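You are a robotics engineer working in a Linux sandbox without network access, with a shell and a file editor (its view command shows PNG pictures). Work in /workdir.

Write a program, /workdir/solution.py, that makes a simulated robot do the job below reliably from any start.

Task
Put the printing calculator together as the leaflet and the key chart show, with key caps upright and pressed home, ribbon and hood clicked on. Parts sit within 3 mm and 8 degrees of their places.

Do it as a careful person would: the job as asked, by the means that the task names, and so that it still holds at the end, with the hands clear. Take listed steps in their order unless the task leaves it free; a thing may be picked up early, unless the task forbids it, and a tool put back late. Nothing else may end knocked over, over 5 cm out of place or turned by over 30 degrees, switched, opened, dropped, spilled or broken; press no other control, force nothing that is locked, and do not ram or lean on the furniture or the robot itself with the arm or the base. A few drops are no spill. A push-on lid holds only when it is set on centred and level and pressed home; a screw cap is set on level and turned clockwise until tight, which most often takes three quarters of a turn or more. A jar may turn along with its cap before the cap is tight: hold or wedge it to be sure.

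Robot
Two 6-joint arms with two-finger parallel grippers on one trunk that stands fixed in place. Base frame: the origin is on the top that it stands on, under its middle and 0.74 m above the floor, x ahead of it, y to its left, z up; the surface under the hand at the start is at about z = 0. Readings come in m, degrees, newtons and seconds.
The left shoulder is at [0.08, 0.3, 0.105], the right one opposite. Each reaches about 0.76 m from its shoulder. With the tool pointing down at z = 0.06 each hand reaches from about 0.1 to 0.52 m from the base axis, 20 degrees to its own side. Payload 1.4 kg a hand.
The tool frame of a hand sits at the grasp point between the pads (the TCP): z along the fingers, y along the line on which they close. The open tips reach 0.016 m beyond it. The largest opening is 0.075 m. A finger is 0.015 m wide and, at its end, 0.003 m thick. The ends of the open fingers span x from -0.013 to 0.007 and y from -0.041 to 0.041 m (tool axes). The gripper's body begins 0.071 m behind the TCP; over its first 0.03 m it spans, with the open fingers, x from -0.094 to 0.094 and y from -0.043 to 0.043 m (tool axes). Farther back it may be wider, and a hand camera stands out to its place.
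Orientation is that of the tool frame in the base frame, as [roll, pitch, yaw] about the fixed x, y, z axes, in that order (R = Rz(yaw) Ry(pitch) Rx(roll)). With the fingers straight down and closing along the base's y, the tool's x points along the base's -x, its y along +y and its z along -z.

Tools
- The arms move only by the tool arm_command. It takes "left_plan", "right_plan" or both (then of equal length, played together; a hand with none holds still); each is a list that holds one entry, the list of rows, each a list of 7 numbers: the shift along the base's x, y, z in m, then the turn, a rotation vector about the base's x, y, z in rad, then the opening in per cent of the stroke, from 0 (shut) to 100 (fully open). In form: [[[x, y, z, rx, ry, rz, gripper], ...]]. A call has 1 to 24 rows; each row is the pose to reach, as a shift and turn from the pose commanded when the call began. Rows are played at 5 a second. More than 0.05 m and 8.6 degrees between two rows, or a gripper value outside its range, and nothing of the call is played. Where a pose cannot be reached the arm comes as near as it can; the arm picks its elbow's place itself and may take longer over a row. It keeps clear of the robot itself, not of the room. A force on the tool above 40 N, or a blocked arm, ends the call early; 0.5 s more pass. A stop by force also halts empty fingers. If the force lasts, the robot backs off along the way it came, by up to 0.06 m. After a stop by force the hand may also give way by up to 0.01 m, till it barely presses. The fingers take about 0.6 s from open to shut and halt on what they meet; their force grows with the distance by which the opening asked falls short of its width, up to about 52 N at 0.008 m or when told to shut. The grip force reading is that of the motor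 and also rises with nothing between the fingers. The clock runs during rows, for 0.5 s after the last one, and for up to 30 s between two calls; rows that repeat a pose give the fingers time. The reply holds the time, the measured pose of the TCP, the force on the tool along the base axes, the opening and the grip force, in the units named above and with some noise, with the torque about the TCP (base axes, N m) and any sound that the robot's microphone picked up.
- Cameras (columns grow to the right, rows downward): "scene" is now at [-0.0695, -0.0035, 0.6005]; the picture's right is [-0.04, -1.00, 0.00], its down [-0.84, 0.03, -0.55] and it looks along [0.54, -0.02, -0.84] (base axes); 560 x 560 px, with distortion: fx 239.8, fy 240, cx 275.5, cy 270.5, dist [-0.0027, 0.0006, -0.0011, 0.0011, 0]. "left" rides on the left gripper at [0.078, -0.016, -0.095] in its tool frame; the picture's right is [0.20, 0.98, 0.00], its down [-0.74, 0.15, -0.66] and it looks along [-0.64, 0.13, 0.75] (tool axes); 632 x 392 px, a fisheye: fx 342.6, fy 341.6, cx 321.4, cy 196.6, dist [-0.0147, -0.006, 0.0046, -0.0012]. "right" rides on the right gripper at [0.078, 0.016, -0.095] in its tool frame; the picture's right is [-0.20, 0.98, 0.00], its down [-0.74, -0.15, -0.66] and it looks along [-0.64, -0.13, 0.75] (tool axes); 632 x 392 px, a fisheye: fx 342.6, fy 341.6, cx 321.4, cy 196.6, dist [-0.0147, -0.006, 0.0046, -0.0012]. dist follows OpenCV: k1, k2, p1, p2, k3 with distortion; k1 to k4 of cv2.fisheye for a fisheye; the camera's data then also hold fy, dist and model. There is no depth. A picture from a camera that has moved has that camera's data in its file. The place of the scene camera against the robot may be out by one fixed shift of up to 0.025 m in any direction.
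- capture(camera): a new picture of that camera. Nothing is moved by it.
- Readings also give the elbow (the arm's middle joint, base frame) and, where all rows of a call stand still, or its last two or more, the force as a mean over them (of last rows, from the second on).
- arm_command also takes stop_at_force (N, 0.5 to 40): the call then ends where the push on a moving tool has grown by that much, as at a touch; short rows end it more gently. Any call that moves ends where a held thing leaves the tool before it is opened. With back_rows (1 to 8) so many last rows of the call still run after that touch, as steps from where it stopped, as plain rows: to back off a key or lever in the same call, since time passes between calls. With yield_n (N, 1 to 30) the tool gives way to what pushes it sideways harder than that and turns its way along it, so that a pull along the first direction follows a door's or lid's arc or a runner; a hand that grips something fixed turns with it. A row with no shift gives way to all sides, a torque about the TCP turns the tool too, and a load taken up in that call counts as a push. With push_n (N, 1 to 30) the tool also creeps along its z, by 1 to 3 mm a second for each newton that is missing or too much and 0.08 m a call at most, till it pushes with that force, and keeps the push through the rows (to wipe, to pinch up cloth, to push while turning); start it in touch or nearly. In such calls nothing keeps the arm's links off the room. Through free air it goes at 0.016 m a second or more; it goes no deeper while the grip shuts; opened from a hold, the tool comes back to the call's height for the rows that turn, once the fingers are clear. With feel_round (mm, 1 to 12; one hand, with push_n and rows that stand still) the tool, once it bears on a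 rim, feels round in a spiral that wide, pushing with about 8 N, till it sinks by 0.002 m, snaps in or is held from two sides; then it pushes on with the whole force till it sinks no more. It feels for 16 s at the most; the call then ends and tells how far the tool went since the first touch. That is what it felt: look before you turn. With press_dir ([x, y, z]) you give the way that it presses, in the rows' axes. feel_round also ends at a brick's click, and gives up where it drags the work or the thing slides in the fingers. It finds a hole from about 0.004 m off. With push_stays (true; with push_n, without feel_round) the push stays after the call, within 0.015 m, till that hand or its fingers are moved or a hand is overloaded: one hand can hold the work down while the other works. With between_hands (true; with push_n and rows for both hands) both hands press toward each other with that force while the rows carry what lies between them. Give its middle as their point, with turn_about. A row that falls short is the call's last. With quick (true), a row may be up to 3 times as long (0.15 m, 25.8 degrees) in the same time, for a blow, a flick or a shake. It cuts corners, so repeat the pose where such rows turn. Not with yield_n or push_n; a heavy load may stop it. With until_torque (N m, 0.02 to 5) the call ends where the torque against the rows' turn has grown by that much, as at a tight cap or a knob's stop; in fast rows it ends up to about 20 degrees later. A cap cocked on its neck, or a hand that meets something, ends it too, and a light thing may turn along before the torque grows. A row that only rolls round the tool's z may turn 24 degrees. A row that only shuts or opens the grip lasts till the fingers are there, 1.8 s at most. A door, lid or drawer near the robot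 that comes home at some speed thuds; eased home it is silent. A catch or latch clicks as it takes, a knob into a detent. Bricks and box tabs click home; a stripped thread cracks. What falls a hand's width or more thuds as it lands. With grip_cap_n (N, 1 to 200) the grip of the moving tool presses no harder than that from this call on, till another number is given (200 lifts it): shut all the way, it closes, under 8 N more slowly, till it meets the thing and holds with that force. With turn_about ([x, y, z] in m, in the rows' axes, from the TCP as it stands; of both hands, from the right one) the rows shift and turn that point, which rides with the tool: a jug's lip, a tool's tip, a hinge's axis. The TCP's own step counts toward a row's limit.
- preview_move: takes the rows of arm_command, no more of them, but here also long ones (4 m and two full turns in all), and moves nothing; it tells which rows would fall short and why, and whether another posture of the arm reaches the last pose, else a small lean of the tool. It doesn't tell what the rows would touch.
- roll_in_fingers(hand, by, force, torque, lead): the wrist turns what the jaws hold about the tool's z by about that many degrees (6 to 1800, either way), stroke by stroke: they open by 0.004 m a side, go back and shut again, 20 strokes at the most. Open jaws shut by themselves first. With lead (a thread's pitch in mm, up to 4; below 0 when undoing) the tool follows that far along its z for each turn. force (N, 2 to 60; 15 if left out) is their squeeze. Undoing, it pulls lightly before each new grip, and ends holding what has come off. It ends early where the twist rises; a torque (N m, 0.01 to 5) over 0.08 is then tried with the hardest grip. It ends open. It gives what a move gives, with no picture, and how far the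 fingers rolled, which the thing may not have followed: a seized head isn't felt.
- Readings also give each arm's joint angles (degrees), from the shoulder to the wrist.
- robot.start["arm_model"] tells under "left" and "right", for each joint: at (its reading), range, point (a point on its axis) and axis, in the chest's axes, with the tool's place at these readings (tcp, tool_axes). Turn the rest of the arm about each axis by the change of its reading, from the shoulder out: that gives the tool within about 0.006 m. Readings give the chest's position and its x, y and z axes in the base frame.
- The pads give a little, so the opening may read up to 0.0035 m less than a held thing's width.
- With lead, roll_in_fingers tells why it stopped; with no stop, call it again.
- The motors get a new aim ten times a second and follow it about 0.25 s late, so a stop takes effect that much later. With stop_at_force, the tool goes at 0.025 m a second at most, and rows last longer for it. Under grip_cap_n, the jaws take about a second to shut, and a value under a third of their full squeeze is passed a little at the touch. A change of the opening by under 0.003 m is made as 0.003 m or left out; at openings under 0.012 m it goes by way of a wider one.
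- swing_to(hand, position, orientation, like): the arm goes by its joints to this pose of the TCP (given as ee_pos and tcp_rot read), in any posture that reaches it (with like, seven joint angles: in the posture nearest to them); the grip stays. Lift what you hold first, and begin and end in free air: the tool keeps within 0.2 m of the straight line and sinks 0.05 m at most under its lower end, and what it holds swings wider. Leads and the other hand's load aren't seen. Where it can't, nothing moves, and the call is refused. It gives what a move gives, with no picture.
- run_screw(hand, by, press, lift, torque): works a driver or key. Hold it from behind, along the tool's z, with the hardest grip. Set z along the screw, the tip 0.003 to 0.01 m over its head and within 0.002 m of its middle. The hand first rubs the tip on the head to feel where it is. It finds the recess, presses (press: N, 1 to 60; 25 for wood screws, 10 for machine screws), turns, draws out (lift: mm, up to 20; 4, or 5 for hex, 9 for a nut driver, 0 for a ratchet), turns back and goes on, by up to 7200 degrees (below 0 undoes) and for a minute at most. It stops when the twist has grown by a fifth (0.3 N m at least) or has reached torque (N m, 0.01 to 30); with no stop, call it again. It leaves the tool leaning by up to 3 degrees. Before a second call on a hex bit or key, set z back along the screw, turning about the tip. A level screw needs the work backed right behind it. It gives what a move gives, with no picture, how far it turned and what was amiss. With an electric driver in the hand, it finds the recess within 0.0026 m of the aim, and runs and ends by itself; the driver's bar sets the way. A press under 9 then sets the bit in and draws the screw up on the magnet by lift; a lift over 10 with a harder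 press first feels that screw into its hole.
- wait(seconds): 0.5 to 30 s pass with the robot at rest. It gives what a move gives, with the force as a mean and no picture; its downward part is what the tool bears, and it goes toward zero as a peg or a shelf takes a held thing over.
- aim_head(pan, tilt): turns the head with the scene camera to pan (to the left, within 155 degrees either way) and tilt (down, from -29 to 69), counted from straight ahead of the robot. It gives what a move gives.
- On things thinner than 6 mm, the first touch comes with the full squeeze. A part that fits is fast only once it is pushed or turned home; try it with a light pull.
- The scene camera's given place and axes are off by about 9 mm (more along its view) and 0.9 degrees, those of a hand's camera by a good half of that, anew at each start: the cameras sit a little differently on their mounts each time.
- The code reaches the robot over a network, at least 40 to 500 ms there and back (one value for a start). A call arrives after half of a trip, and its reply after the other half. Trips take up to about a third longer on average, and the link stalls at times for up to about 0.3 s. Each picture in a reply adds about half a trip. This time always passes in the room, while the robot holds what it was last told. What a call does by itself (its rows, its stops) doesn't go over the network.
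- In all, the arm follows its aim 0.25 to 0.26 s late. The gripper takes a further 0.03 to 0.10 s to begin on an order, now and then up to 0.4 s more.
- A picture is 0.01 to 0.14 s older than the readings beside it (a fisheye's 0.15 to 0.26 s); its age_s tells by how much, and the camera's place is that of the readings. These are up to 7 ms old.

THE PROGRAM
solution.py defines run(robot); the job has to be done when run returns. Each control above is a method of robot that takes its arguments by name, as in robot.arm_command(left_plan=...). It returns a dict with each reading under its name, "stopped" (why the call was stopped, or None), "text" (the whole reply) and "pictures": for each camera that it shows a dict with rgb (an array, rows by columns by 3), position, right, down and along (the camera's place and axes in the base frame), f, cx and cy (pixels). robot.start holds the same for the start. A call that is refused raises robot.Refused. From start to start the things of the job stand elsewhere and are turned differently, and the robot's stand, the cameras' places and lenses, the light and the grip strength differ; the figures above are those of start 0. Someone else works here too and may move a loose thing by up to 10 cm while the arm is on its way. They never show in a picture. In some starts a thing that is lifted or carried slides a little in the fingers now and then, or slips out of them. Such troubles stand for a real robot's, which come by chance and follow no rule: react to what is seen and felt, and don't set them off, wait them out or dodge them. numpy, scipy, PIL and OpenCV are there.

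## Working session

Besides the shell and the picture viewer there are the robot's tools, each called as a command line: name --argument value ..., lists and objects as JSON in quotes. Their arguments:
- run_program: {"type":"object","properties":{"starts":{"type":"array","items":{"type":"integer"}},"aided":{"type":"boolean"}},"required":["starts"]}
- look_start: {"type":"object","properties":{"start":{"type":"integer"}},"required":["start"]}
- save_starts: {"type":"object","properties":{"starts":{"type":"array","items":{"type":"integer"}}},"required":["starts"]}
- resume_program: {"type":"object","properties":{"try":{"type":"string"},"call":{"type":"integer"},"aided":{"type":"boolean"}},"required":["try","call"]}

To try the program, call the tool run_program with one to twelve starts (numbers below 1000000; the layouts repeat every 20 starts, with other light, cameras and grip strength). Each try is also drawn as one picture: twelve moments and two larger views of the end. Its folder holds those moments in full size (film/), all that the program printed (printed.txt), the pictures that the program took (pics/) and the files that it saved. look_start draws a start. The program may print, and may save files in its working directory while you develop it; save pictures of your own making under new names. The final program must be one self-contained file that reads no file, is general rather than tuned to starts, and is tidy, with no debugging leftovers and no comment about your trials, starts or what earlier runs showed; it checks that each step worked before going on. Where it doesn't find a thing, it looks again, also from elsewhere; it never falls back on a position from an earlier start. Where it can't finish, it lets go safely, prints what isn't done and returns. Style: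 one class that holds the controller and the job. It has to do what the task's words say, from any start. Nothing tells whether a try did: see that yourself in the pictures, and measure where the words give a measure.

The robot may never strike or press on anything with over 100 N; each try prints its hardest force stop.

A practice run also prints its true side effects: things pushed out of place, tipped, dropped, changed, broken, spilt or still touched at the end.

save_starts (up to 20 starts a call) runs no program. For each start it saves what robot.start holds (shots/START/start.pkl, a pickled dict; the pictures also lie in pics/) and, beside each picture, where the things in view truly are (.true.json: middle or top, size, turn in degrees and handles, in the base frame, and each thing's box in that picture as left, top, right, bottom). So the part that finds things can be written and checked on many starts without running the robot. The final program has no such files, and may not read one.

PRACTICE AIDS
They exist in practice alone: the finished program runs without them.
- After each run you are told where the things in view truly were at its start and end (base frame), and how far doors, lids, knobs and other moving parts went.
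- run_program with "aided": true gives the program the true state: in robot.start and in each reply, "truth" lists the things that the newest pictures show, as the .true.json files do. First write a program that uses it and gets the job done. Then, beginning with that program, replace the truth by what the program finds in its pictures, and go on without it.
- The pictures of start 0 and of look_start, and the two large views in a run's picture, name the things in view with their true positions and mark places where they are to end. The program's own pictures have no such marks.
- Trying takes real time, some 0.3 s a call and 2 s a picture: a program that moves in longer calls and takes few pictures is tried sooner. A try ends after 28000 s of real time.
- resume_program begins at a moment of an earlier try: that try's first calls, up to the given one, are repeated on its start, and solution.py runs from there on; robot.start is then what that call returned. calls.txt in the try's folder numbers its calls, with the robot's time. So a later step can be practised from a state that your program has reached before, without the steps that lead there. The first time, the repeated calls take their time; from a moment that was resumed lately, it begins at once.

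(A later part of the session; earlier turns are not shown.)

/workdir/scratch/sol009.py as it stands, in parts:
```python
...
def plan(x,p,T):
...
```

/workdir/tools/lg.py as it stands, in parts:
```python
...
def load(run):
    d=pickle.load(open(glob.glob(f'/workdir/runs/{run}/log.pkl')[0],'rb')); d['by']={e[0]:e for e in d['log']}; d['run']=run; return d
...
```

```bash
    wrap('feel_depth',lambda r,a,v:note('  felt',step_between(a.held.part.seat,v.part)[:3]))
    wrap('press_home',lambda r,a,p:note('  pressed',r))
    wrap('move_frame',lambda r,T:note('FRAME',show(T)))
    wrap('set_on',lambda *a:0); wrap('put_back',lambda *a:note('put back'))
    wrap('sits_right',lambda r,a,p:note('sits',p.name,r,step_between(p.seat,inv(V().frame)@V().located.pose)*K,Q(),R()))
    try: tweak(job); job.assemble()
    except Exception as e: print('FAILED',repr(e)); note(traceback.format_exc())
    print('fitted',' '.join(p.name for p in job.parts if p.fitted))
def run(robot): spied(robot,body)
def tweak(job): pass
E
cat > scratch/ab.py <<'E'
def tweak(job):
    def lift_for(part,target,attempt):
        touching = target<0 and job.parts.index(part)%2==int(job.robot.start['left_ee_pos'][0]*1e4)%2
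        if target<0: job.spy.note('  mode','touch' if touching else 'clean')
        return 10 if touching and not attempt>2 else part.hover+10-target
    job.lift_for=lift_for
E
cat > tools/sv.py <<'E'
"""sv.py [-z] run n,n,n [run n,n ...]: hand views with the fitted models drawn in"""
import sys; sys.path.insert(0,'/workdir/tools')
from lg import *
C=calculator_model(); P={p.name:p for p in parts_in_order()}
def draw(d,m,zoom=0,marks=True):
    v=restore(d,m); k=3 if zoom else 1
    im=cv2.resize(bright(raw(d,m['n'])['rgb']),None,fx=k,fy=k,interpolation=cv2.INTER_CUBIC)
    def dots(model,T,col,hid):
        for q in visible_edges(v,model,T,hid).pixels: cv2.circle(im,tuple(int(x) for x in (q+.5)*k),1 if zoom else 0,col,-1)
    hid=list(v.hiding)
    if marks:
        if m['by']!='scan' and 'located' in m: dots(P[m['name']].model,m['located'].pose,(0,255,0),hid); hid.append((P[m['name']].model,m['located'].pose))
        if 'found' in m: dots(C,m['found'].pose,(255,255,0),hid+[(P[n].model,v.frame@P[n].seat) for n in m['fitted']])
        for s in m.get('fresh',[]): dots(P[s.shape].model,v.frame@s.pose,(0,255,0) if s.best>.65 else (0,0,255),hid)
    if zoom:
        c=(project(v,m['located'].pose[:3,3] if m['by']!='scan' and 'located' in m else apply(m['eye'],[0,0,12]))*k).astype(int); im=im[max(0,c[1]-160):c[1]+160,max(0,c[0]-210):c[0]+210]
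    return label(np.ascontiguousarray(im[::-1,::-1]),f"{d['run']} {m['n']} {m['by']}")
if __name__=='__main__':
    a=sys.argv[1:]; zoom=a[0]=='-z'; a=a[zoom:]; ims=[]
    for r,ns in zip(a[::2],a[1::2]):
        d=load(r); ns=[int(x) for x in ns.split(',')]
        ims+=[draw(d,m,zoom) for m in d['views'] if m['n'] in ns]
    mont(ims,3 if zoom else 2,'/workdir/scratch/o.png')
E
tools/mk.sh scratch/e7.py scratch/ab.py
cat > scratch/f8.py <<'E'
import sys; sys.path.insert(0,'/workdir/tools')
from sv import *
import time
for r in ('014_start14','014_start3'):
  d=load(r); job=CalculatorAssembly(Record(start=d['start'])); hold=None
  for m in d['views']:
    v=restore(d,m)
    if m['by']=='scan' and (m['n']<75 or m['n']>195):
        v.room=v.frame; v.hiding+=[(C,v.frame)]+[(P[n].model,v.frame@P[n].seat) for n in m['fitted']]; t=time.time()
        S=sightings_in(v,[p for p in P.values() if p.name not in m['fitted']],[]); T=truth(d,0)
        print(m['n'],'%.1fs'%(time.time()-t),' '.join('%s:%.2f(%d)'%(n,s.best,gap_between(s.pose,T[n])[0]) for s in S for n in [max(s.matches,key=s.matches.get)]))
    if m['by']=='pick_up': last=m
    if m['by']=='watch' and m['held'] in ('-','ribbon','8'):
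        ih=inv(m['eye'])@last['found'].pose; ih[1,3]=0
        arm=Record(eye=m['eye'],held=Record(part=P[m['held']],in_hand=ih))
        T=job.held_pose(arm,v); print('   ',m['n'],m['held'],step_between(ih,inv(m['eye'])@T)*K,v.located.share,v.located.match)
E
python scratch/f8.py
```

```text
9 4.2s 0:0.91(2) 7:0.94(3) T:0.91(2) 4:0.91(2) -:0.91(2) 3:0.91(3) 9:0.81(2)
11 4.0s +:0.95(4) 1:0.92(4) 7:0.90(4) 9:0.90(4) 5:0.91(4) 3:0.87(4)
20 3.6s 6:0.90(3) roll:0.88(3) 8:0.86(2) 2:0.83(3)
22 3.7s ribbon:0.84(1) hood:0.83(1)
24 3.4s ribbon:0.79(2)
    31 ribbon [-0.08  0.08  0.01  0.09 -0.35 -0.31] 0.6214285714285714 0.8078487
    33 ribbon [-0.04 -0.06  0.02  0.09 -0.17 -0.32] 0.6785714285714286 0.82479304
    35 ribbon [ 0.01 -0.07  0.   -0.29 -0.15 -0.45] 0.8571428571428571 0.83746004
42 3.1s 2:0.82(0) 8:0.77(0)
44 2.9s 8:0.82(0) 2:0.80(0)
47 3.6s 0:0.92(2) T:0.91(2) -:0.92(1) 7:0.92(2) 3:0.85(3) 9:0.80(1) 4:0.59(1)
49 3.7s +:0.96(5) 1:0.92(4) 7:0.91(4) 9:0.92(4) 5:0.90(5) 3:0.88(5)
52 3.6s 6:0.89(3) roll:0.84(2) 8:0.81(2) 2:0.79(2)
54 3.1s hood:0.78(2)
56 3.2s 8:0.79(0) 2:0.80(0)
58 2.9s 2:0.79(1) 8:0.67(1)
61 4.2s 7:0.94(3) 0:0.91(2) T:0.92(2) 4:0.91(1) -:0.91(1) 3:0.89(3) 9:0.81(1)
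63 3.9s +:0.96(4) 1:0.92(4) 7:0.91(5) 5:0.92(4) 9:0.90(4) 3:0.89(5)
66 3.5s 6:0.89(3) roll:0.90(2) 8:0.86(2) 2:0.82(2)
68 2.9s hood:0.77(2)
70 3.0s 2:0.82(0) 8:0.79(0)
    158 8 [-1.03  0.16 -0.69 -0.24 -0.09  0.38] 0.9791666666666666 0.74588495
    160 8 [-1.15  0.04 -0.83 -0.2  -0.9   0.37] 0.8936170212765957 0.81713814
    162 8 [-1.15  0.11 -0.82 -0.11 -0.9   0.19] 0.98 0.80567783
    164 8 [-1.22  0.12 -0.86 -0.08 -1.09  0.56] 0.8478260869565217 0.8296343
199 2.5s -:0.94(5) +:0.92(5) 5:0.77(5)
    210 - [-1.57 -0.37 -1.02  0.47 -0.52 -3.06] 0.9298245614035088 0.68742883
    212 - [-1.56 -0.27 -1.    1.04 -0.49 -2.34] 0.9482758620689655 0.8258747
    214 - [-1.59 -0.46 -1.08  0.75 -1.29 -1.73] 0.9473684210526315 0.8270654
    216 - [-1.62 -0.41 -1.04  1.34 -1.14 -1.36] 0.9137931034482759 0.80433565
    218 - [-1.87 -0.32 -1.18  0.1   0.12 -1.47] 0.9285714285714286 0.88781476
    220 - [-1.66  0.04 -1.04 -0.47 -0.91 -0.42] 0.9655172413793104 0.9119291
    222 - [-1.66  0.1  -1.    0.59 -0.52  0.83] 0.95 0.86143965
9 4.0s 0:0.90(6) 4:0.91(7) T:0.90(6) 7:0.90(6) -:0.88(7) 9:0.90(6) 3:0.83(7)
11 3.6s +:0.96(7) 9:0.93(6) 5:0.90(6) 3:0.87(7)
20 3.9s 6:0.94(3) 8:0.90(3) roll:0.90(3) 2:0.84(2)
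22 3.8s hood:0.86(4) ribbon:0.83(4) roll:0.64(3)
24 2.4s ribbon:0.78(4) hood:0.55(45)
    35 ribbon [-0.24  0.07 -0.18  0.09  1.56  0.01] 0.6397058823529411 0.7838381
    37 ribbon [-0.35  0.08 -0.2   0.12  2.22  0.03] 0.5147058823529411 0.7611618
    39 ribbon [-0.36 -0.01 -0.23  0.23  2.21 -0.13] 0.5294117647058824 0.73821163
    41 ribbon [-0.35 -0.05 -0.23  0.15  2.28 -0.09] 0.5147058823529411 0.7559476
```

run_program --starts '[3,14,0,2,4,5]' --aided true

```text
start 3: the program ran to its end; ended at 763 s after 304 calls; force stops 0; side effects: none; picture: runs/015_start3/film.png
truly, at the start (base frame, m): paper roll middle [0.34, -0.085, 0.028], turned -90.0 degrees; zero key cap middle [0.224, 0.333, 0.011], turned -98.0 degrees; one key cap middle [0.342, 0.334, 0.011], turned -91.0 degrees; two key cap middle [0.255, -0.07, 0.011], turned 6.0 degrees; three key cap middle [0.402, 0.274, 0.011], turned -94.0 degrees; four key cap middle [0.282, 0.333, 0.011], turned -177.0 degrees; five key cap middle [0.401, 0.394, 0.011], turned -97.0 degrees; six key cap middle [0.255, -0.19, 0.011], turned -90.0 degrees; seven key cap middle [0.342, 0.274, 0.011], turned 7.0 degrees; eight key cap middle [0.255, -0.13, 0.011], turned -93.0 degrees; nine key cap middle [0.341, 0.394, 0.011], turned -176.0 degrees; total key cap middle [0.282, 0.273, 0.011], turned -96.0 degrees; plus key cap middle [0.402, 0.334, 0.011], turned -89.0 degrees; minus key cap middle [0.281, 0.393, 0.011], turned 8.0 degrees; ribbon cassette middle [0.34, -0.185, 0.012], turned -90.0 degrees; printer hood middle [0.423, -0.13, 0.016], turned -90.0 degrees
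truly, at the end (base frame, m): paper roll middle [0.458, 0.098, 0.078], turned -90.0 degrees; zero key cap middle [0.224, 0.333, 0.011], turned -98.0 degrees; one key cap middle [0.342, 0.334, 0.011], turned -91.0 degrees; two key cap middle [0.255, -0.07, 0.011], turned 6.0 degrees; three key cap middle [0.402, 0.274, 0.011], turned -94.0 degrees; four key cap middle [0.282, 0.333, 0.011], turned -177.0 degrees; five key cap middle [0.401, 0.394, 0.011], turned -97.0 degrees; six key cap middle [0.255, -0.19, 0.011], turned -90.0 degrees; seven key cap middle [0.338, 0.152, 0.058], turned -89.0 degrees; eight key cap middle [0.338, 0.121, 0.058], turned -90.0 degrees; nine key cap middle [0.343, 0.388, 0.011], turned -172.0 degrees; total key cap middle [0.282, 0.273, 0.011], turned -96.0 degrees; plus key cap middle [0.402, 0.334, 0.011], turned -89.0 degrees; minus key cap middle [0.281, 0.393, 0.011], turned 8.0 degrees; printer hood middle [0.389, 0.1, 0.062], turned -90.0 degrees; key tray middle [0.322, 0.334, 0.006], turned -90.0 degrees
setback: 9 does not go onto its mount
setback: 9 does not go onto its mount
setback: 9 does not go onto its mount
FAILED Setback('9 could not be fitted')
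fitted ribbon hood roll 7 8
calls 304 pictures 114 cpu 121 clock 762.5

start 14: the program ran to its end; ended at 596 s after 247 calls; force stops 0; side effects: none; picture: runs/015_start14/film.png
truly, at the start (base frame, m): paper roll middle [0.34, -0.285, 0.028], turned -90.0 degrees; zero key cap middle [0.241, 0.156, 0.011], turned -98.0 degrees; one key cap middle [0.359, 0.156, 0.011], turned -91.0 degrees; two key cap middle [0.255, -0.27, 0.011], turned 6.0 degrees; three key cap middle [0.42, 0.096, 0.011], turned -94.0 degrees; four key cap middle [0.299, 0.156, 0.011], turned -177.0 degrees; five key cap middle [0.419, 0.216, 0.011], turned -97.0 degrees; six key cap middle [0.255, -0.39, 0.011], turned -90.0 degrees; seven key cap middle [0.36, 0.096, 0.011], turned 7.0 degrees; eight key cap middle [0.255, -0.33, 0.011], turned -93.0 degrees; nine key cap middle [0.359, 0.216, 0.011], turned -176.0 degrees; total key cap middle [0.3, 0.096, 0.011], turned -96.0 degrees; plus key cap middle [0.419, 0.156, 0.011], turned -89.0 degrees; minus key cap middle [0.299, 0.216, 0.011], turned 8.0 degrees; ribbon cassette middle [0.34, -0.385, 0.012], turned -90.0 degrees; printer hood middle [0.423, -0.33, 0.016], turned -90.0 degrees
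truly, at the end (base frame, m): paper roll middle [0.457, -0.101, 0.078], turned -90.0 degrees; zero key cap middle [0.241, 0.156, 0.011], turned -98.0 degrees; one key cap middle [0.359, 0.156, 0.011], turned -91.0 degrees; two key cap middle [0.255, -0.27, 0.011], turned 6.0 degrees; three key cap middle [0.42, 0.096, 0.011], turned -94.0 degrees; four key cap middle [0.299, 0.156, 0.011], turned -177.0 degrees; five key cap middle [0.419, 0.216, 0.011], turned -97.0 degrees; six key cap middle [0.255, -0.39, 0.011], turned -90.0 degrees; seven key cap middle [0.338, -0.048, 0.058], turned -90.0 degrees; eight key cap middle [0.258, -0.331, 0.011], turned -98.0 degrees; nine key cap middle [0.359, 0.216, 0.011], turned -176.0 degrees; total key cap middle [0.3, 0.096, 0.011], turned -96.0 degrees; plus key cap middle [0.419, 0.156, 0.011], turned -89.0 degrees; minus key cap middle [0.299, 0.216, 0.011], turned 8.0 degrees; printer hood middle [0.389, -0.1, 0.062], turned -90.0 degrees; hood tray middle [0.34, -0.33, 0.006], turned -90.0 degrees
setback: 8 does not go onto its mount
setback: 8 does not go onto its mount
setback: 8 does not go onto its mount
FAILED Setback('8 could not be fitted')
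fitted ribbon hood roll 7
calls 247 pictures 96 cpu 95 clock 595.7

start 0: the program ran to its end; ended at 1136 s after 501 calls; force stops 0; side effects: none; picture: runs/015_start0/film.png
truly, at the start (base frame, m): paper roll middle [0.34, -0.185, 0.028], turned -90.0 degrees; zero key cap middle [0.226, 0.244, 0.011], turned -98.0 degrees; one key cap middle [0.344, 0.244, 0.011], turned -91.0 degrees; two key cap middle [0.255, -0.17, 0.011], turned 6.0 degrees; three key cap middle [0.404, 0.184, 0.011], turned -94.0 degrees; four key cap middle [0.284, 0.244, 0.011], turned -177.0 degrees; five key cap middle [0.404, 0.304, 0.011], turned -97.0 degrees; six key cap middle [0.255, -0.29, 0.011], turned -90.0 degrees; seven key cap middle [0.344, 0.184, 0.011], turned 7.0 degrees; eight key cap middle [0.255, -0.23, 0.011], turned -93.0 degrees; nine key cap middle [0.344, 0.304, 0.011], turned -176.0 degrees; total key cap middle [0.284, 0.184, 0.011], turned -96.0 degrees; plus key cap middle [0.404, 0.244, 0.011], turned -89.0 degrees; minus key cap middle [0.284, 0.304, 0.011], turned 8.0 degrees; ribbon cassette middle [0.34, -0.285, 0.012], turned -90.0 degrees; printer hood middle [0.423, -0.23, 0.016], turned -90.0 degrees
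truly, at the end (base frame, m): paper roll middle [0.456, -0.001, 0.078], turned -90.0 degrees; zero key cap middle [0.224, 0.246, 0.011], turned -99.0 degrees; one key cap middle [0.276, 0.052, 0.046], turned -90.0 degrees; two key cap middle [0.276, 0.021, 0.046], turned -91.0 degrees; three key cap middle [0.276, -0.01, 0.046], turned -90.0 degrees; four key cap middle [0.307, 0.052, 0.052], turned -90.0 degrees; five key cap middle [0.307, 0.021, 0.052], turned -90.0 degrees; six key cap middle [0.307, -0.01, 0.052], turned -90.0 degrees; seven key cap middle [0.338, 0.052, 0.058], turned -90.0 degrees; eight key cap middle [0.338, 0.021, 0.058], turned -91.0 degrees; nine key cap middle [0.338, -0.01, 0.058], turned -90.0 degrees; total key cap middle [0.276, -0.05, 0.046], turned -89.0 degrees; plus key cap middle [0.307, -0.05, 0.052], turned -90.0 degrees; minus key cap middle [0.338, -0.05, 0.058], turned -90.0 degrees; printer hood middle [0.389, 0.0, 0.062], turned -90.0 degrees; key tray middle [0.324, 0.244, 0.006], turned -90.0 degrees
setback: 0 does not go onto its mount
setback: 0 does not go onto its mount
setback: 0 does not go onto its mount
FAILED Setback('0 could not be fitted')
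fitted ribbon hood roll 7 8 9 - 4 5 6 + 1 2 3 T
calls 501 pictures 163 cpu 114 clock 1136.0

start 2: the program ran to its end; ended at 576 s after 242 calls; force stops 0; side effects: none; picture: runs/015_start2/film.png
truly, at the start (base frame, m): paper roll middle [0.29, -0.185, 0.028], turned -90.0 degrees; zero key cap middle [0.178, 0.229, 0.011], turned -100.0 degrees; one key cap middle [0.296, 0.225, 0.011], turned -93.0 degrees; two key cap middle [0.205, -0.17, 0.011], turned 6.0 degrees; three key cap middle [0.354, 0.163, 0.011], turned -96.0 degrees; four key cap middle [0.236, 0.227, 0.011], turned -179.0 degrees; five key cap middle [0.357, 0.283, 0.011], turned -99.0 degrees; six key cap middle [0.205, -0.29, 0.011], turned -90.0 degrees; seven key cap middle [0.294, 0.165, 0.011], turned 5.0 degrees; eight key cap middle [0.205, -0.23, 0.011], turned -93.0 degrees; nine key cap middle [0.297, 0.285, 0.011], turned -178.0 degrees; total key cap middle [0.234, 0.167, 0.011], turned -98.0 degrees; plus key cap middle [0.355, 0.223, 0.011], turned -91.0 degrees; minus key cap middle [0.237, 0.287, 0.011], turned 6.0 degrees; ribbon cassette middle [0.29, -0.285, 0.012], turned -90.0 degrees; printer hood middle [0.373, -0.23, 0.016], turned -90.0 degrees
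truly, at the end (base frame, m): paper roll middle [0.407, -0.001, 0.078], turned -90.0 degrees; zero key cap middle [0.178, 0.229, 0.011], turned -100.0 degrees; one key cap middle [0.295, 0.225, 0.011], turned -93.0 degrees; two key cap middle [0.205, -0.17, 0.011], turned 6.0 degrees; three key cap middle [0.353, 0.163, 0.011], turned -96.0 degrees; four key cap middle [0.257, 0.052, 0.052], turned -91.0 degrees; five key cap middle [0.257, 0.021, 0.052], turned -90.0 degrees; six key cap middle [0.205, -0.29, 0.011], turned -90.0 degrees; seven key cap middle [0.288, 0.052, 0.058], turned -90.0 degrees; eight key cap middle [0.288, 0.021, 0.058], turned -90.0 degrees; nine key cap middle [0.288, -0.01, 0.058], turned -90.0 degrees; total key cap middle [0.233, 0.167, 0.011], turned -98.0 degrees; plus key cap middle [0.355, 0.223, 0.011], turned -91.0 degrees; minus key cap middle [0.288, -0.05, 0.058], turned -90.0 degrees; printer hood middle [0.339, 0.0, 0.062], turned -90.0 degrees; hood tray middle [0.29, -0.23, 0.006], turned -90.0 degrees
setback: the right hand fell short
setback: the right hand fell short
setback: the right hand fell short
FAILED Setback('6 could not be fitted')
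fitted ribbon hood roll 7 8 9 - 4 5
calls 242 pictures 86 cpu 106 clock 576.2

start 4: the program ran to its end; ended at 545 s after 169 calls; force stops 0; side effects: none; picture: runs/015_start4/film.png
truly, at the start (base frame, m): paper roll middle [0.34, -0.185, 0.028], turned -90.0 degrees; zero key cap middle [0.235, 0.236, 0.011], turned -95.0 degrees; one key cap middle [0.352, 0.241, 0.011], turned -88.0 degrees; two key cap middle [0.255, -0.17, 0.011], turned 6.0 degrees; three key cap middle [0.415, 0.184, 0.011], turned -91.0 degrees; four key cap middle [0.293, 0.238, 0.011], turned -174.0 degrees; five key cap middle [0.409, 0.304, 0.011], turned -94.0 degrees; six key cap middle [0.255, -0.29, 0.011], turned -90.0 degrees; seven key cap middle [0.355, 0.181, 0.011], turned 10.0 degrees; eight key cap middle [0.255, -0.23, 0.011], turned -93.0 degrees; nine key cap middle [0.35, 0.301, 0.011], turned -173.0 degrees; total key cap middle [0.295, 0.178, 0.011], turned -93.0 degrees; plus key cap middle [0.412, 0.244, 0.011], turned -86.0 degrees; minus key cap middle [0.29, 0.298, 0.011], turned 11.0 degrees; ribbon cassette middle [0.34, -0.285, 0.012], turned -90.0 degrees; printer hood middle [0.423, -0.23, 0.016], turned -90.0 degrees
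truly, at the end (base frame, m): paper roll middle [0.34, -0.185, 0.028], turned -90.0 degrees; zero key cap middle [0.235, 0.236, 0.011], turned -95.0 degrees; one key cap middle [0.352, 0.241, 0.011], turned -88.0 degrees; two key cap middle [0.255, -0.17, 0.011], turned 6.0 degrees; three key cap middle [0.415, 0.184, 0.011], turned -91.0 degrees; four key cap middle [0.293, 0.238, 0.011], turned -174.0 degrees; five key cap middle [0.409, 0.304, 0.011], turned -94.0 degrees; six key cap middle [0.255, -0.29, 0.011], turned -90.0 degrees; seven key cap middle [0.355, 0.181, 0.011], turned 10.0 degrees; eight key cap middle [0.255, -0.23, 0.011], turned -93.0 degrees; nine key cap middle [0.35, 0.301, 0.011], turned -173.0 degrees; total key cap middle [0.295, 0.178, 0.011], turned -93.0 degrees; plus key cap middle [0.412, 0.244, 0.011], turned -86.0 degrees; minus key cap middle [0.29, 0.298, 0.011], turned 11.0 degrees; ribbon cassette middle [0.385, 0.0, 0.058], turned -90.0 degrees; printer hood middle [0.423, -0.23, 0.016], turned -90.0 degrees
setback: hood is not to be found within reach
setback: hood is not to be found within reach
setback: hood is not to be found within reach
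FAILED Setback('hood could not be fitted')
fitted ribbon
calls 169 pictures 75 cpu 241 clock 544.2

start 5: the program ran to its end; ended at 1074 s after 468 calls; force stops 0; side effects: none; picture: runs/015_start5/film.png
truly, at the start (base frame, m): paper roll middle [0.34, -0.185, 0.028], turned -90.0 degrees; zero key cap middle [0.238, 0.243, 0.011], turned -99.0 degrees; one key cap middle [0.356, 0.241, 0.011], turned -92.0 degrees; two key cap middle [0.255, -0.17, 0.011], turned 6.0 degrees; three key cap middle [0.416, 0.181, 0.011], turned -95.0 degrees; four key cap middle [0.296, 0.242, 0.011], turned -178.0 degrees; five key cap middle [0.417, 0.301, 0.011], turned -98.0 degrees; six key cap middle [0.255, -0.29, 0.011], turned -90.0 degrees; seven key cap middle [0.356, 0.181, 0.011], turned 6.0 degrees; eight key cap middle [0.255, -0.23, 0.011], turned -93.0 degrees; nine key cap middle [0.357, 0.301, 0.011], turned -177.0 degrees; total key cap middle [0.296, 0.182, 0.011], turned -97.0 degrees; plus key cap middle [0.416, 0.241, 0.011], turned -90.0 degrees; minus key cap middle [0.297, 0.302, 0.011], turned 7.0 degrees; ribbon cassette middle [0.34, -0.285, 0.012], turned -90.0 degrees; printer hood middle [0.423, -0.23, 0.016], turned -90.0 degrees
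truly, at the end (base frame, m): paper roll middle [0.457, 0.0, 0.078], turned -90.0 degrees; zero key cap middle [0.238, 0.243, 0.011], turned -99.0 degrees; one key cap middle [0.276, 0.052, 0.046], turned -90.0 degrees; two key cap middle [0.255, 0.02, 0.039], turned -93.0 degrees; three key cap middle [0.416, 0.181, 0.011], turned -95.0 degrees; four key cap middle [0.307, 0.052, 0.052], turned -89.0 degrees; five key cap middle [0.307, 0.021, 0.052], turned -90.0 degrees; six key cap middle [0.307, -0.01, 0.052], turned -90.0 degrees; seven key cap middle [0.338, 0.052, 0.058], turned -90.0 degrees; eight key cap middle [0.338, 0.021, 0.058], turned -90.0 degrees; nine key cap middle [0.338, -0.01, 0.058], turned -90.0 degrees; total key cap middle [0.296, 0.182, 0.011], turned -97.0 degrees; plus key cap middle [0.307, -0.05, 0.052], turned -90.0 degrees; minus key cap middle [0.338, -0.05, 0.058], turned -89.0 degrees; printer hood middle [0.389, 0.0, 0.062], turned -91.0 degrees; hood tray middle [0.34, -0.23, 0.006], turned -90.0 degrees
setback: 7 does not go onto its mount
setback: 7 does not go onto its mount
setback: 2 is not between the fingers
setback: 2 is not to be found within reach
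setback: 2 is not to be found within reach
FAILED Setback('2 could not be fitted')
fitted ribbon hood roll 7 8 9 - 4 5 6 + 1
calls 468 pictures 160 cpu 152 clock 1073.5
```

```bash
cd /workdir; cat > tools/st.py <<'E'
"""st.py RUN: one line per start: tries per part, and anything unusual"""
import sys,glob,re
for f in sorted(glob.glob(f'/workdir/runs/{sys.argv[1]}_*/notes.txt')):
    out=[];odd=[];n=0;plan=''
    for l in open(f):
        w=l.split()
        if '== plan' in l: plan=(re.findall(r"'(\w)\w+', array\(\[ *(-?\d+)[. ]*, *(\d+)",l) or [('-','','')])[0]; n=0
        if ' mode ' in l or ' off ' in l and False: n+=1; mode=w[-1][0]
        if ' sits ' in l: out.append(f"{w[2]}{'' if w[3]=='True' else '!'}:{plan[0]}{plan[2]}"+(f"{mode}{n}" if n else ''))
        if '!!' in l or 'pop' in l or 'thud' in l or 'FRAME' in l and int(w[0])>20 or 'Error' in l or ' # ' in l and 'snap' not in l: odd.append(l.strip()[:170])
    print(f.split('/')[-2],' '.join(out)); [print('     ',o) for o in odd[:12]]
E
python tools/st.py 015
```

```text
015_start0 ribbon:r10t2 hood:r10c2 roll:r30 7:l0c1 8:r10t2 9:l10c2 -:l20t1 4:l0c1 5:l0t1 6:r0c2 +:l10t1 1:l10c1 2:r0t1 3:l0c1 T:l0t1
      381 !! set_on 0 does not go onto its mount
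      438 !! set_on 0 does not go onto its mount
      495 !! set_on 0 does not go onto its mount
015_start14 ribbon:r10c1 hood:r10t1 roll:r30 7:r20t1
      153 !! set_on 8 does not go onto its mount
      196 !! set_on 8 does not go onto its mount
      241 !! set_on 8 does not go onto its mount
015_start2 ribbon:r10t1 hood:r10c1 roll:r30 7:l0c1 8:r10t2 9:l10c1 -:l10t1 4:l0c2 5:l0t1
      210    # arm_command None ["right hand out of reach, approached as far as the arm can: row 2 (row 2: the arm would meet the robot's body; short by 0.006 m and 0.0 degrees
      210 !! pick_up the right hand fell short
      219    # arm_command None ["right hand out of reach, approached as far as the arm can: row 2 (row 2: the arm would meet the robot's body; short by 0.006 m and 1.0 degrees
      219 !! pick_up the right hand fell short
      242    # arm_command None ["right hand out of reach, approached as far as the arm can: row 2 (row 2: the arm would meet the robot's body; short by 0.005 m and 0.0 degrees
      242 !! pick_up the right hand fell short
015_start3 ribbon:r30t5 hood:r30c1 roll:l10 7:l0c1 8:r30t4
      208 !! set_on 9 does not go onto its mount
      253 !! set_on 9 does not go onto its mount
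      298 !! set_on 9 does not go onto its mount
015_start4 ribbon:r20t1
      89 !! pick_up hood is not to be found within reach
      127 !! pick_up hood is not to be found within reach
      169 !! pick_up hood is not to be found within reach
015_start5 ribbon:r20c1 hood:r20t1 roll:r0 7:l0t1 8:r10c1 9:l10t1 -:l10c3 4:l0t1 5:l0c1 6:r0t2 +:l10c1 1:l10t1
      141 !! set_on 7 does not go onto its mount
      204 !! set_on 7 does not go onto its mount
      400    # arm_command stopped in row 22 (right hand): the held thing left the tool; the commanded pose is now the measured one ['stopped in row 22 (right hand): the held t
      400 !! set_on 2 is not between the fingers
      434 !! pick_up 2 is not to be found within reach
      468 !! pick_up 2 is not to be found within reach
```

```bash
cd /workdir && cat > tools/nt.sh <<'E'
#!/bin/bash
# nt.sh run from to
awk -v a=$2 -v b=$3 '$1>=a && $1<=b' /workdir/runs/$1/notes.txt | grep -v ' mode \|scan' | sed 's/  */ /g; s/\[ /[/g' | cut -c1-165
E
chmod +x tools/nt.sh; tools/nt.sh 015_start14 108 140; echo; tools/nt.sh 015_start3 160 192; echo; tools/nt.sh 015_start0 330 362;  echo; tools/nt.sh 015_start5 98 122; echo;  tools/nt.sh 015_start5 388 402
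```

```text
109 off [1.25 0.33 0.76 0.04 0.05 -0.01] slid [-2. 0.15 -1.29 -0.22] q 1.00 0.90 reg 0.71 657 F [-1.2, 0.5, 4.7]
110 # arm_command None ['heard: snap']
110 pressed True
114 sits 7 True [0.81 0.04 -0.34 0.27 1.16 1.26] q 0.99 0.94 reg 0.68 637
114 == plan 8 ('right', array([0. , 0. , 0. , 11.37, 0.53])) [-95.27 -233.09 10.8 ] [0. 0. -3.29]
121 picked q 0.96 0.84 [1.06 -0.32 -0.12] 16.3
123 off [0.98 0.83 30.32 0.78 -1.86 0.1 ] slid [-0.26 -0.13 -0.18 -1.23] q 0.96 0.88 reg 0.79 579 F [-2.8, -0.8, -1.1]
125 off [-0.01 0.97 11.87 -0.3 -0.15 0.54] slid [-0.25 -0.12 -0.16 -1.12] q 1.00 0.88 reg 0.78 599 F [1.3, 0.3, 0.9]
127 off [1.06 -0.3 2.8 0.13 0.38 0.23] slid [-0.13 -0.07 -0.11 -0.39] q 0.96 0.86 reg 0.77 589 F [0.1, 0.4, 4.0]
129 pressed False
131 off [-0.73 0.98 4.43 0.07 -0.5 -0.42] slid [-0.27 -0.19 -0.14 -1.07] q 1.00 0.89 reg 0.78 617 F [0.2, 0.9, 6.5]
131 felt [-1.65 1.17 6.02]
133 off [-0.07 -0. 4.77 -0.06 1.6 0.39] slid [0.14 0.1 0.16 0.98] q 0.92 0.87 reg 0.77 585 F [3.4, 0.6, 9.9]
133 felt [-0.92 0.27 5.91]
135 off [-0.62 -0.11 5.19 -0.08 0.8 -0.26] slid [0.11 0.03 0.1 1.17] q 0.90 0.86 reg 0.76 597 F [0.3, 0.5, 4.2]
135 felt [-1.19 0.13 5.92]
137 off [-1.05 0.11 5.39 -0.3 -2.56 -0.14] slid [-0.55 0.12 -0.27 -2.55] q 0.77 0.86 reg 0.76 610 F [0.8, -0.5, 5.5]
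137 felt [-1.37 0.19 6.01]
139 off [0.68 -0.73 9.66 -0.58 -0.71 0.33] slid [-0.13 0.05 0.01 -0.81] q 0.78 0.84 reg 0.76 562 F [2.0, 1.3, 7.4]
139 felt [2.71 -1.26 6.18]

160 off [-0.87 -0.01 6.08 0.1 -0.12 0.08] slid [0.03 0.03 0. -0.06] q 0.88 0.84 reg 0.60 505 F [0.1, 1.0, 2.2]
160 felt [-0.72 -0.04 6.01]
162 off [2.12 0.03 2.73 -0.35 0.06 -0.53] slid [0.03 -0.07 -0.03 0.06] q 0.92 0.87 reg 0.58 477 F [0.0, 0.3, -0.1]
164 # arm_command None ['heard: snap']
164 pressed True
168 sits 8 True [0.82 0.23 0.06 0.67 1.49 -0.24] q 0.93 0.90 reg 0.56 370
168 == plan 9 ('left', array([0. , 0. , 0. , 14. , 0.53])) [-12.29 299.49 10.49] [0. 0. -86.51]
176 picked q 0.96 0.89 [0.21 0.09 -0.41] 16.2
178 off [1.26 1.43 30. -0.52 -2. -0.13] slid [-0.45 0.45 -0.4 -1.69] q 0.91 0.87 reg 0.75 472 F [3.5, -1.6, 1.3]
180 off [0.58 -0.61 12.6 0.26 -0.35 -0.27] slid [-0.47 0.46 -0.37 -1.69] q 1.00 0.87 reg 0.79 484 F [0.0, 0.4, 0.7]
182 off [1.07 0.14 2.54 0.16 -0.46 0.26] slid [-0.48 0.46 -0.36 -1.59] q 1.00 0.88 reg 0.77 485 F [1.9, -1.2, 6.6]
184 pressed False
186 off [-0.63 0.2 4.44 -0.38 -0.2 0.08] slid [-0.49 0.44 -0.37 -1.64] q 1.00 0.87 reg 0.77 496 F [1.1, -0.5, 5.3]
186 felt [-1.52 -0.06 5.96]
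188 off [0.27 -0.23 4.44 0.15 0.03 -0.39] slid [-0.12 -0.09 0.06 -0.36] q 0.98 0.87 reg 0.77 468 F [0.5, -0.6, 5.2]
188 felt [-0.52 -0.5 6.04]
190 off [-0.6 -0.52 6.67 0.14 0.44 0.24] slid [-0.19 -0.11 -0.05 -0.53] q 0.75 0.88 reg 0.76 455 F [2.2, -0.7, 7.4]
190 felt [-0.23 -0.36 5.9 ]
192 off [-0.16 -0.24 5.52 0.19 0.05 -0.28] slid [0.05 0.07 0.13 0.18] q 0.89 0.85 reg 0.77 465 F [2.4, -2.1, 7.5]
192 felt [-0.39 -0.33 5.96]

333 picked q 0.88 0.88 [0.23 -1.02 -0.08] 49.2
335 off [2.43 1.52 29.26 0.09 -2.88 0.25] slid [-0.22 0.11 -0.02 -1.77] q 0.90 0.87 reg 0.51 322 F [1.3, -0.8, 0.2]
337 off [-0.16 -1.84 13.21 0.52 -0.05 0.48] slid [-0.22 0.16 0.12 -1.16] q 1.00 0.88 reg 0.49 266 F [-0.2, -0.9, 1.2]
339 off [0.17 -0.79 1.83 -0.04 0.19 0.11] slid [-0.22 0.17 0.12 -1.2 ] q 1.00 0.89 reg 0.47 229 F [1.4, -2.6, 6.6]
341 pressed False
343 off [0.07 -0.78 1.64 -0.12 -0.1 -0.11] slid [-0.24 0.16 0.13 -1.22] q 1.00 0.89 reg 0.47 231 F [0.7, -1.2, 5.9]
345 pressed False
347 off [-0.64 1.13 6.29 -0.4 0.14 -0.31] slid [-0.22 0.16 0.14 -1.12] q 1.00 0.89 reg 0.48 246 F [1.4, -1.8, 8.6]
347 felt [-0.3 1.22 5.9 ]
349 off [0.51 -0.64 1.31 0.29 -0.12 0.19] slid [-0.13 0.04 0.1 -0.25] q 1.00 0.89 reg 0.47 233 F [0.1, -1.9, 6.4]
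351 pressed False
353 off [-0.77 0.89 5.93 -0.34 0.06 -0.24] slid [-0.13 0.06 0.1 -0.29] q 1.00 0.90 reg 0.48 240 F [1.2, -1.1, 8.6]
353 felt [-0.72 0.9 5.88]
355 off [0.62 -0.64 1.15 0.68 -0.2 0.44] slid [-0.1 -0.01 0.12 -0.02] q 1.00 0.88 reg 0.47 230 F [-0.2, -1.0, 6.1]
357 pressed False
359 off [0.28 -0.65 1.43 -0.35 -0.17 -0.23] slid [-0.11 0.02 0.13 0. ] q 1.00 0.90 reg 0.47 230 F [1.1, -1.3, 6.5]
361 pressed False

99 pressed False
101 off [1.24 0.26 0.73 -0.2 -0.37 -0.13] slid [-0.9 0.6 -0.73 -2.07] q 1.00 0.93 reg 0.74 586 F [0.5, -0.2, 2.6]
103 pressed False
105 off [-1.52 -0.72 4.13 -0.02 0.41 0.12] slid [-0.89 0.59 -0.73 -2.09] q 1.00 0.93 reg 0.75 601 F [2.5, -1.3, 6.5]
105 felt [-2.75 -1.01 5.94]
107 off [-0.06 -0.06 2.88 0.1 -0.48 -0.05] slid [-0.08 -0.05 0.06 -0.4 ] q 0.98 0.90 reg 0.77 602 F [1.5, -1.2, 4.3]
109 pressed False
111 off [-0.04 -0. 3.14 -0.18 -0.19 -0.12] slid [-0.07 -0.03 0.07 -0.39] q 0.98 0.91 reg 0.74 584 F [1.2, -1.7, 3.2]
113 pressed False
115 off [0.01 -0. 3.4 -0.17 0.07 0.07] slid [-0.07 -0.01 0.06 -0.45] q 0.96 0.91 reg 0.75 591 F [-0.2, -0.1, 3.6]
117 pressed False
119 off [0.03 -0. 3.22 0.04 0.01 -0.17] slid [-0.07 -0.03 0.07 -0.36] q 1.00 0.91 reg 0.75 594 F [-0.5, 0.9, 3.1]
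121 pressed False

389 sits 1 True [0.39 0.04 -0.65 1.06 -1.41 0.05] q 0.91 0.89 reg 0.65 555
389 == plan 2 ('right', array([0. , 10. , 0. , 19.36, 1.42])) [-93.78 -170.42 9.7 ] [0. 0. 96.6]
397 picked q 0.74 0.90 [-1.12 -0.31 0.05] 16.3
399 off [2.32 -1. 27.56 -0.47 -0.17 -0.14] slid [-0.3 -0.34 -0.31 0.04] q 0.86 0.86 reg 0.63 473 F [0.6, 1.5, -0.3]
400 # arm_command stopped in row 22 (right hand): the held thing left the tool; the commanded pose is now the measured one ['stopped in row 22 (right hand): the held
400 !! set_on 2 is not between the fingers
```

```bash
cd /workdir && grep -n "scan\|plan" runs/015_start4/notes.txt | head -12 | cut -c1-150; grep "scan" runs/015_start5/notes.txt | tail -30 | head -8; python - <<'E'
import sys; sys.path.insert(0,'/workdir/tools')
from sv import *
d=load('015_start5'); print(d['by'][400][3]['text'][:400]); print([t for t in d['by'][434][3]['truth'] if 'two' in t['name']],[t for e in d['log'][400:] for t in e[3].get('truth',[]) if 'two' in t['name']][:1])
print([(m['n'],m['by']) for m in d['views'] if m['n']>395][:12])
d=load('015_start2'); print(d['by'][210][2]['right_plan'][0][:3]); print(d['by'][210][3]['text'][:700])
d=load('015_start4'); print([(m['n'],m['by']) for m in d['views']][:32])
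E
```

```text
2:13 scan 4:0.92 0:0.87 -:0.88 7:0.89 9:0.88 T:0.84 3:0.78
3:15 scan +:0.96 7:0.95 1:0.93 9:0.91 5:0.90 3:0.85
4:25 scan 6:0.96 roll:0.84 8:0.63 4:0.58
5:27 scan hood:0.79 ribbon:0.74
6:27 == plan ribbon ('right', array([ 0.  , 20.  ,  0.  , 20.08,  6.  ])) [  -6.21 -286.4    12.37] [ 0.    0.   -0.25]
7:29 scan ribbon:0.79
17:50 scan 4:0.94 0:0.90 -:0.90 T:0.88 9:0.89 7:0.88 3:0.80
18:52 scan +:0.95 1:0.92 7:0.89 9:0.89 5:0.88 3:0.80
19:54 scan 7:0.94 T:0.91 4:0.92 1:0.91 +:0.91 -:0.86 9:0.87 5:0.82
20:56 scan 0:0.89 4:0.89 -:0.85 4:0.82 roll:0.79
21:58 scan 7:0.96 +:0.94 3:0.91 1:0.89 9:0.88 5:0.88
22:60 scan 7:0.93 +:0.92 T:0.91 4:0.88 1:0.88 5:0.86 9:0.82 3:0.79
407 scan 0:0.92 T:0.88
409 scan 0:0.80
411 scan 3:0.91
413 scan T:0.83 3:0.85
415 scan 0:0.84 T:0.82
417 scan 3:0.81
420 scan 
422 scan 
clock: 952.1
left_ee_pos: [0.2606, 0.4133, 0.1519]
left_tcp_rot: [179.0, 13.3, 175.7]
left_ft_force: [-0.5, 1.2, 0.4]
left_torque: [0.03, 0.01, 0.01]
left_opening: 0.0263
left_grasp_force: 0.1
left_joint angles: [-28.3, -11.5, 0.0, 107.9, 71.9, 83.8, -31.8]
left_elbow: [0.0311, 0.285, 0.3639]
right_ee_pos: [0.2729, 0.0182, 0.0726]
right_tcp_rot: [179.4, 7.1, 179.6]
right_ft_force: [0.8, 0.6, 0.8]

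[{'name': 'two key cap', 'centre': [0.255, 0.02, 0.039], 'size': [0.017, 0.017, 0.013], 'yaw': -93.0, 'tilt': 118, 'foot_top_z': [0.028, 0.05]}] [{'name': 'two key cap', 'centre': [0.255, 0.02, 0.039], 'size': [0.017, 0.017, 0.013], 'yaw': -93.0, 'tilt': 118, 'foot_top_z': [0.028, 0.05]}]
[(399, 'watch'), (403, 'scan'), (405, 'scan'), (407, 'scan'), (409, 'scan'), (411, 'scan'), (413, 'scan'), (415, 'scan'), (417, 'scan'), (420, 'scan'), (422, 'scan'), (424, 'scan')]
[[-0.0017363331743907224, -0.00045355704261680786, -0.010319515388286411, -0.00406219663937993, 0.0011305345443724118, 0.0010312847429856625, np.float64(54.666666666666664)], [-0.003472666348781445, -0.0009071140852336157, -0.020639030776572823, -0.008124393278759863, 0.002261069088744821, 0.0020625694859713246, np.float64(54.666666666666664)], [-0.003472666348781445, -0.0009071140852336157, -0.020639030776572823, -0.008124393278759863, 0.002261069088744821, 0.0020625694859713246, np.float64(54.666666666666664)]]
clock: 494.9
left_ee_pos: [0.2568, 0.4178, 0.1553]
left_tcp_rot: [-178.3, 8.0, -176.4]
left_ft_force: [-0.2, -1.2, -1.5]
left_torque: [0.02, 0.02, 0.02]
left_opening: 0.0262
left_grasp_force: 0.1
left_joint angles: [-29.8, -6.3, 0.0, 102.8, 77.0, 85.0, -25.9]
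left_elbow: [0.052, 0.2958, 0.3669]
right_ee_pos: [0.2068, -0.2908, 0.041]
right_tcp_rot: [179.1, -1.4, 177.6]
right_ft_force: [-1.1, -0.3, 1.4]
right_torque: [0.03, 0.03, -0.01]
right_opening: 0.0413
right_grasp_force: 0.0
right_joint angles: [1.3, -13.6, 0.0, 136.2, 58.8, 89.0, 3.7]
right_elbow: [0.018, -0.3011, 0.362]
right hand out of reach, approached as far as the arm can: row 2 (row 2: the arm would meet the robot's body; short b
[(7, 'calibrate_arm'), (9, 'calibrate_arm'), (11, 'calibrate_arm'), (13, 'scan'), (15, 'scan'), (19, 'calibrate_arm'), (21, 'calibrate_arm'), (23, 'calibrate_arm'), (25, 'scan'), (27, 'scan'), (29, 'scan'), (32, 'pick_up'), (36, 'watch'), (38, 'watch'), (40, 'watch'), (42, 'watch'), (47, 'sits_right'), (50, 'scan'), (52, 'scan'), (54, 'scan'), (56, 'scan'), (58, 'scan'), (60, 'scan'), (62, 'scan'), (64, 'scan'), (67, 'scan'), (69, 'scan'), (71, 'scan'), (73, 'scan'), (75, 'scan'), (77, 'scan'), (79, 'scan')]
```

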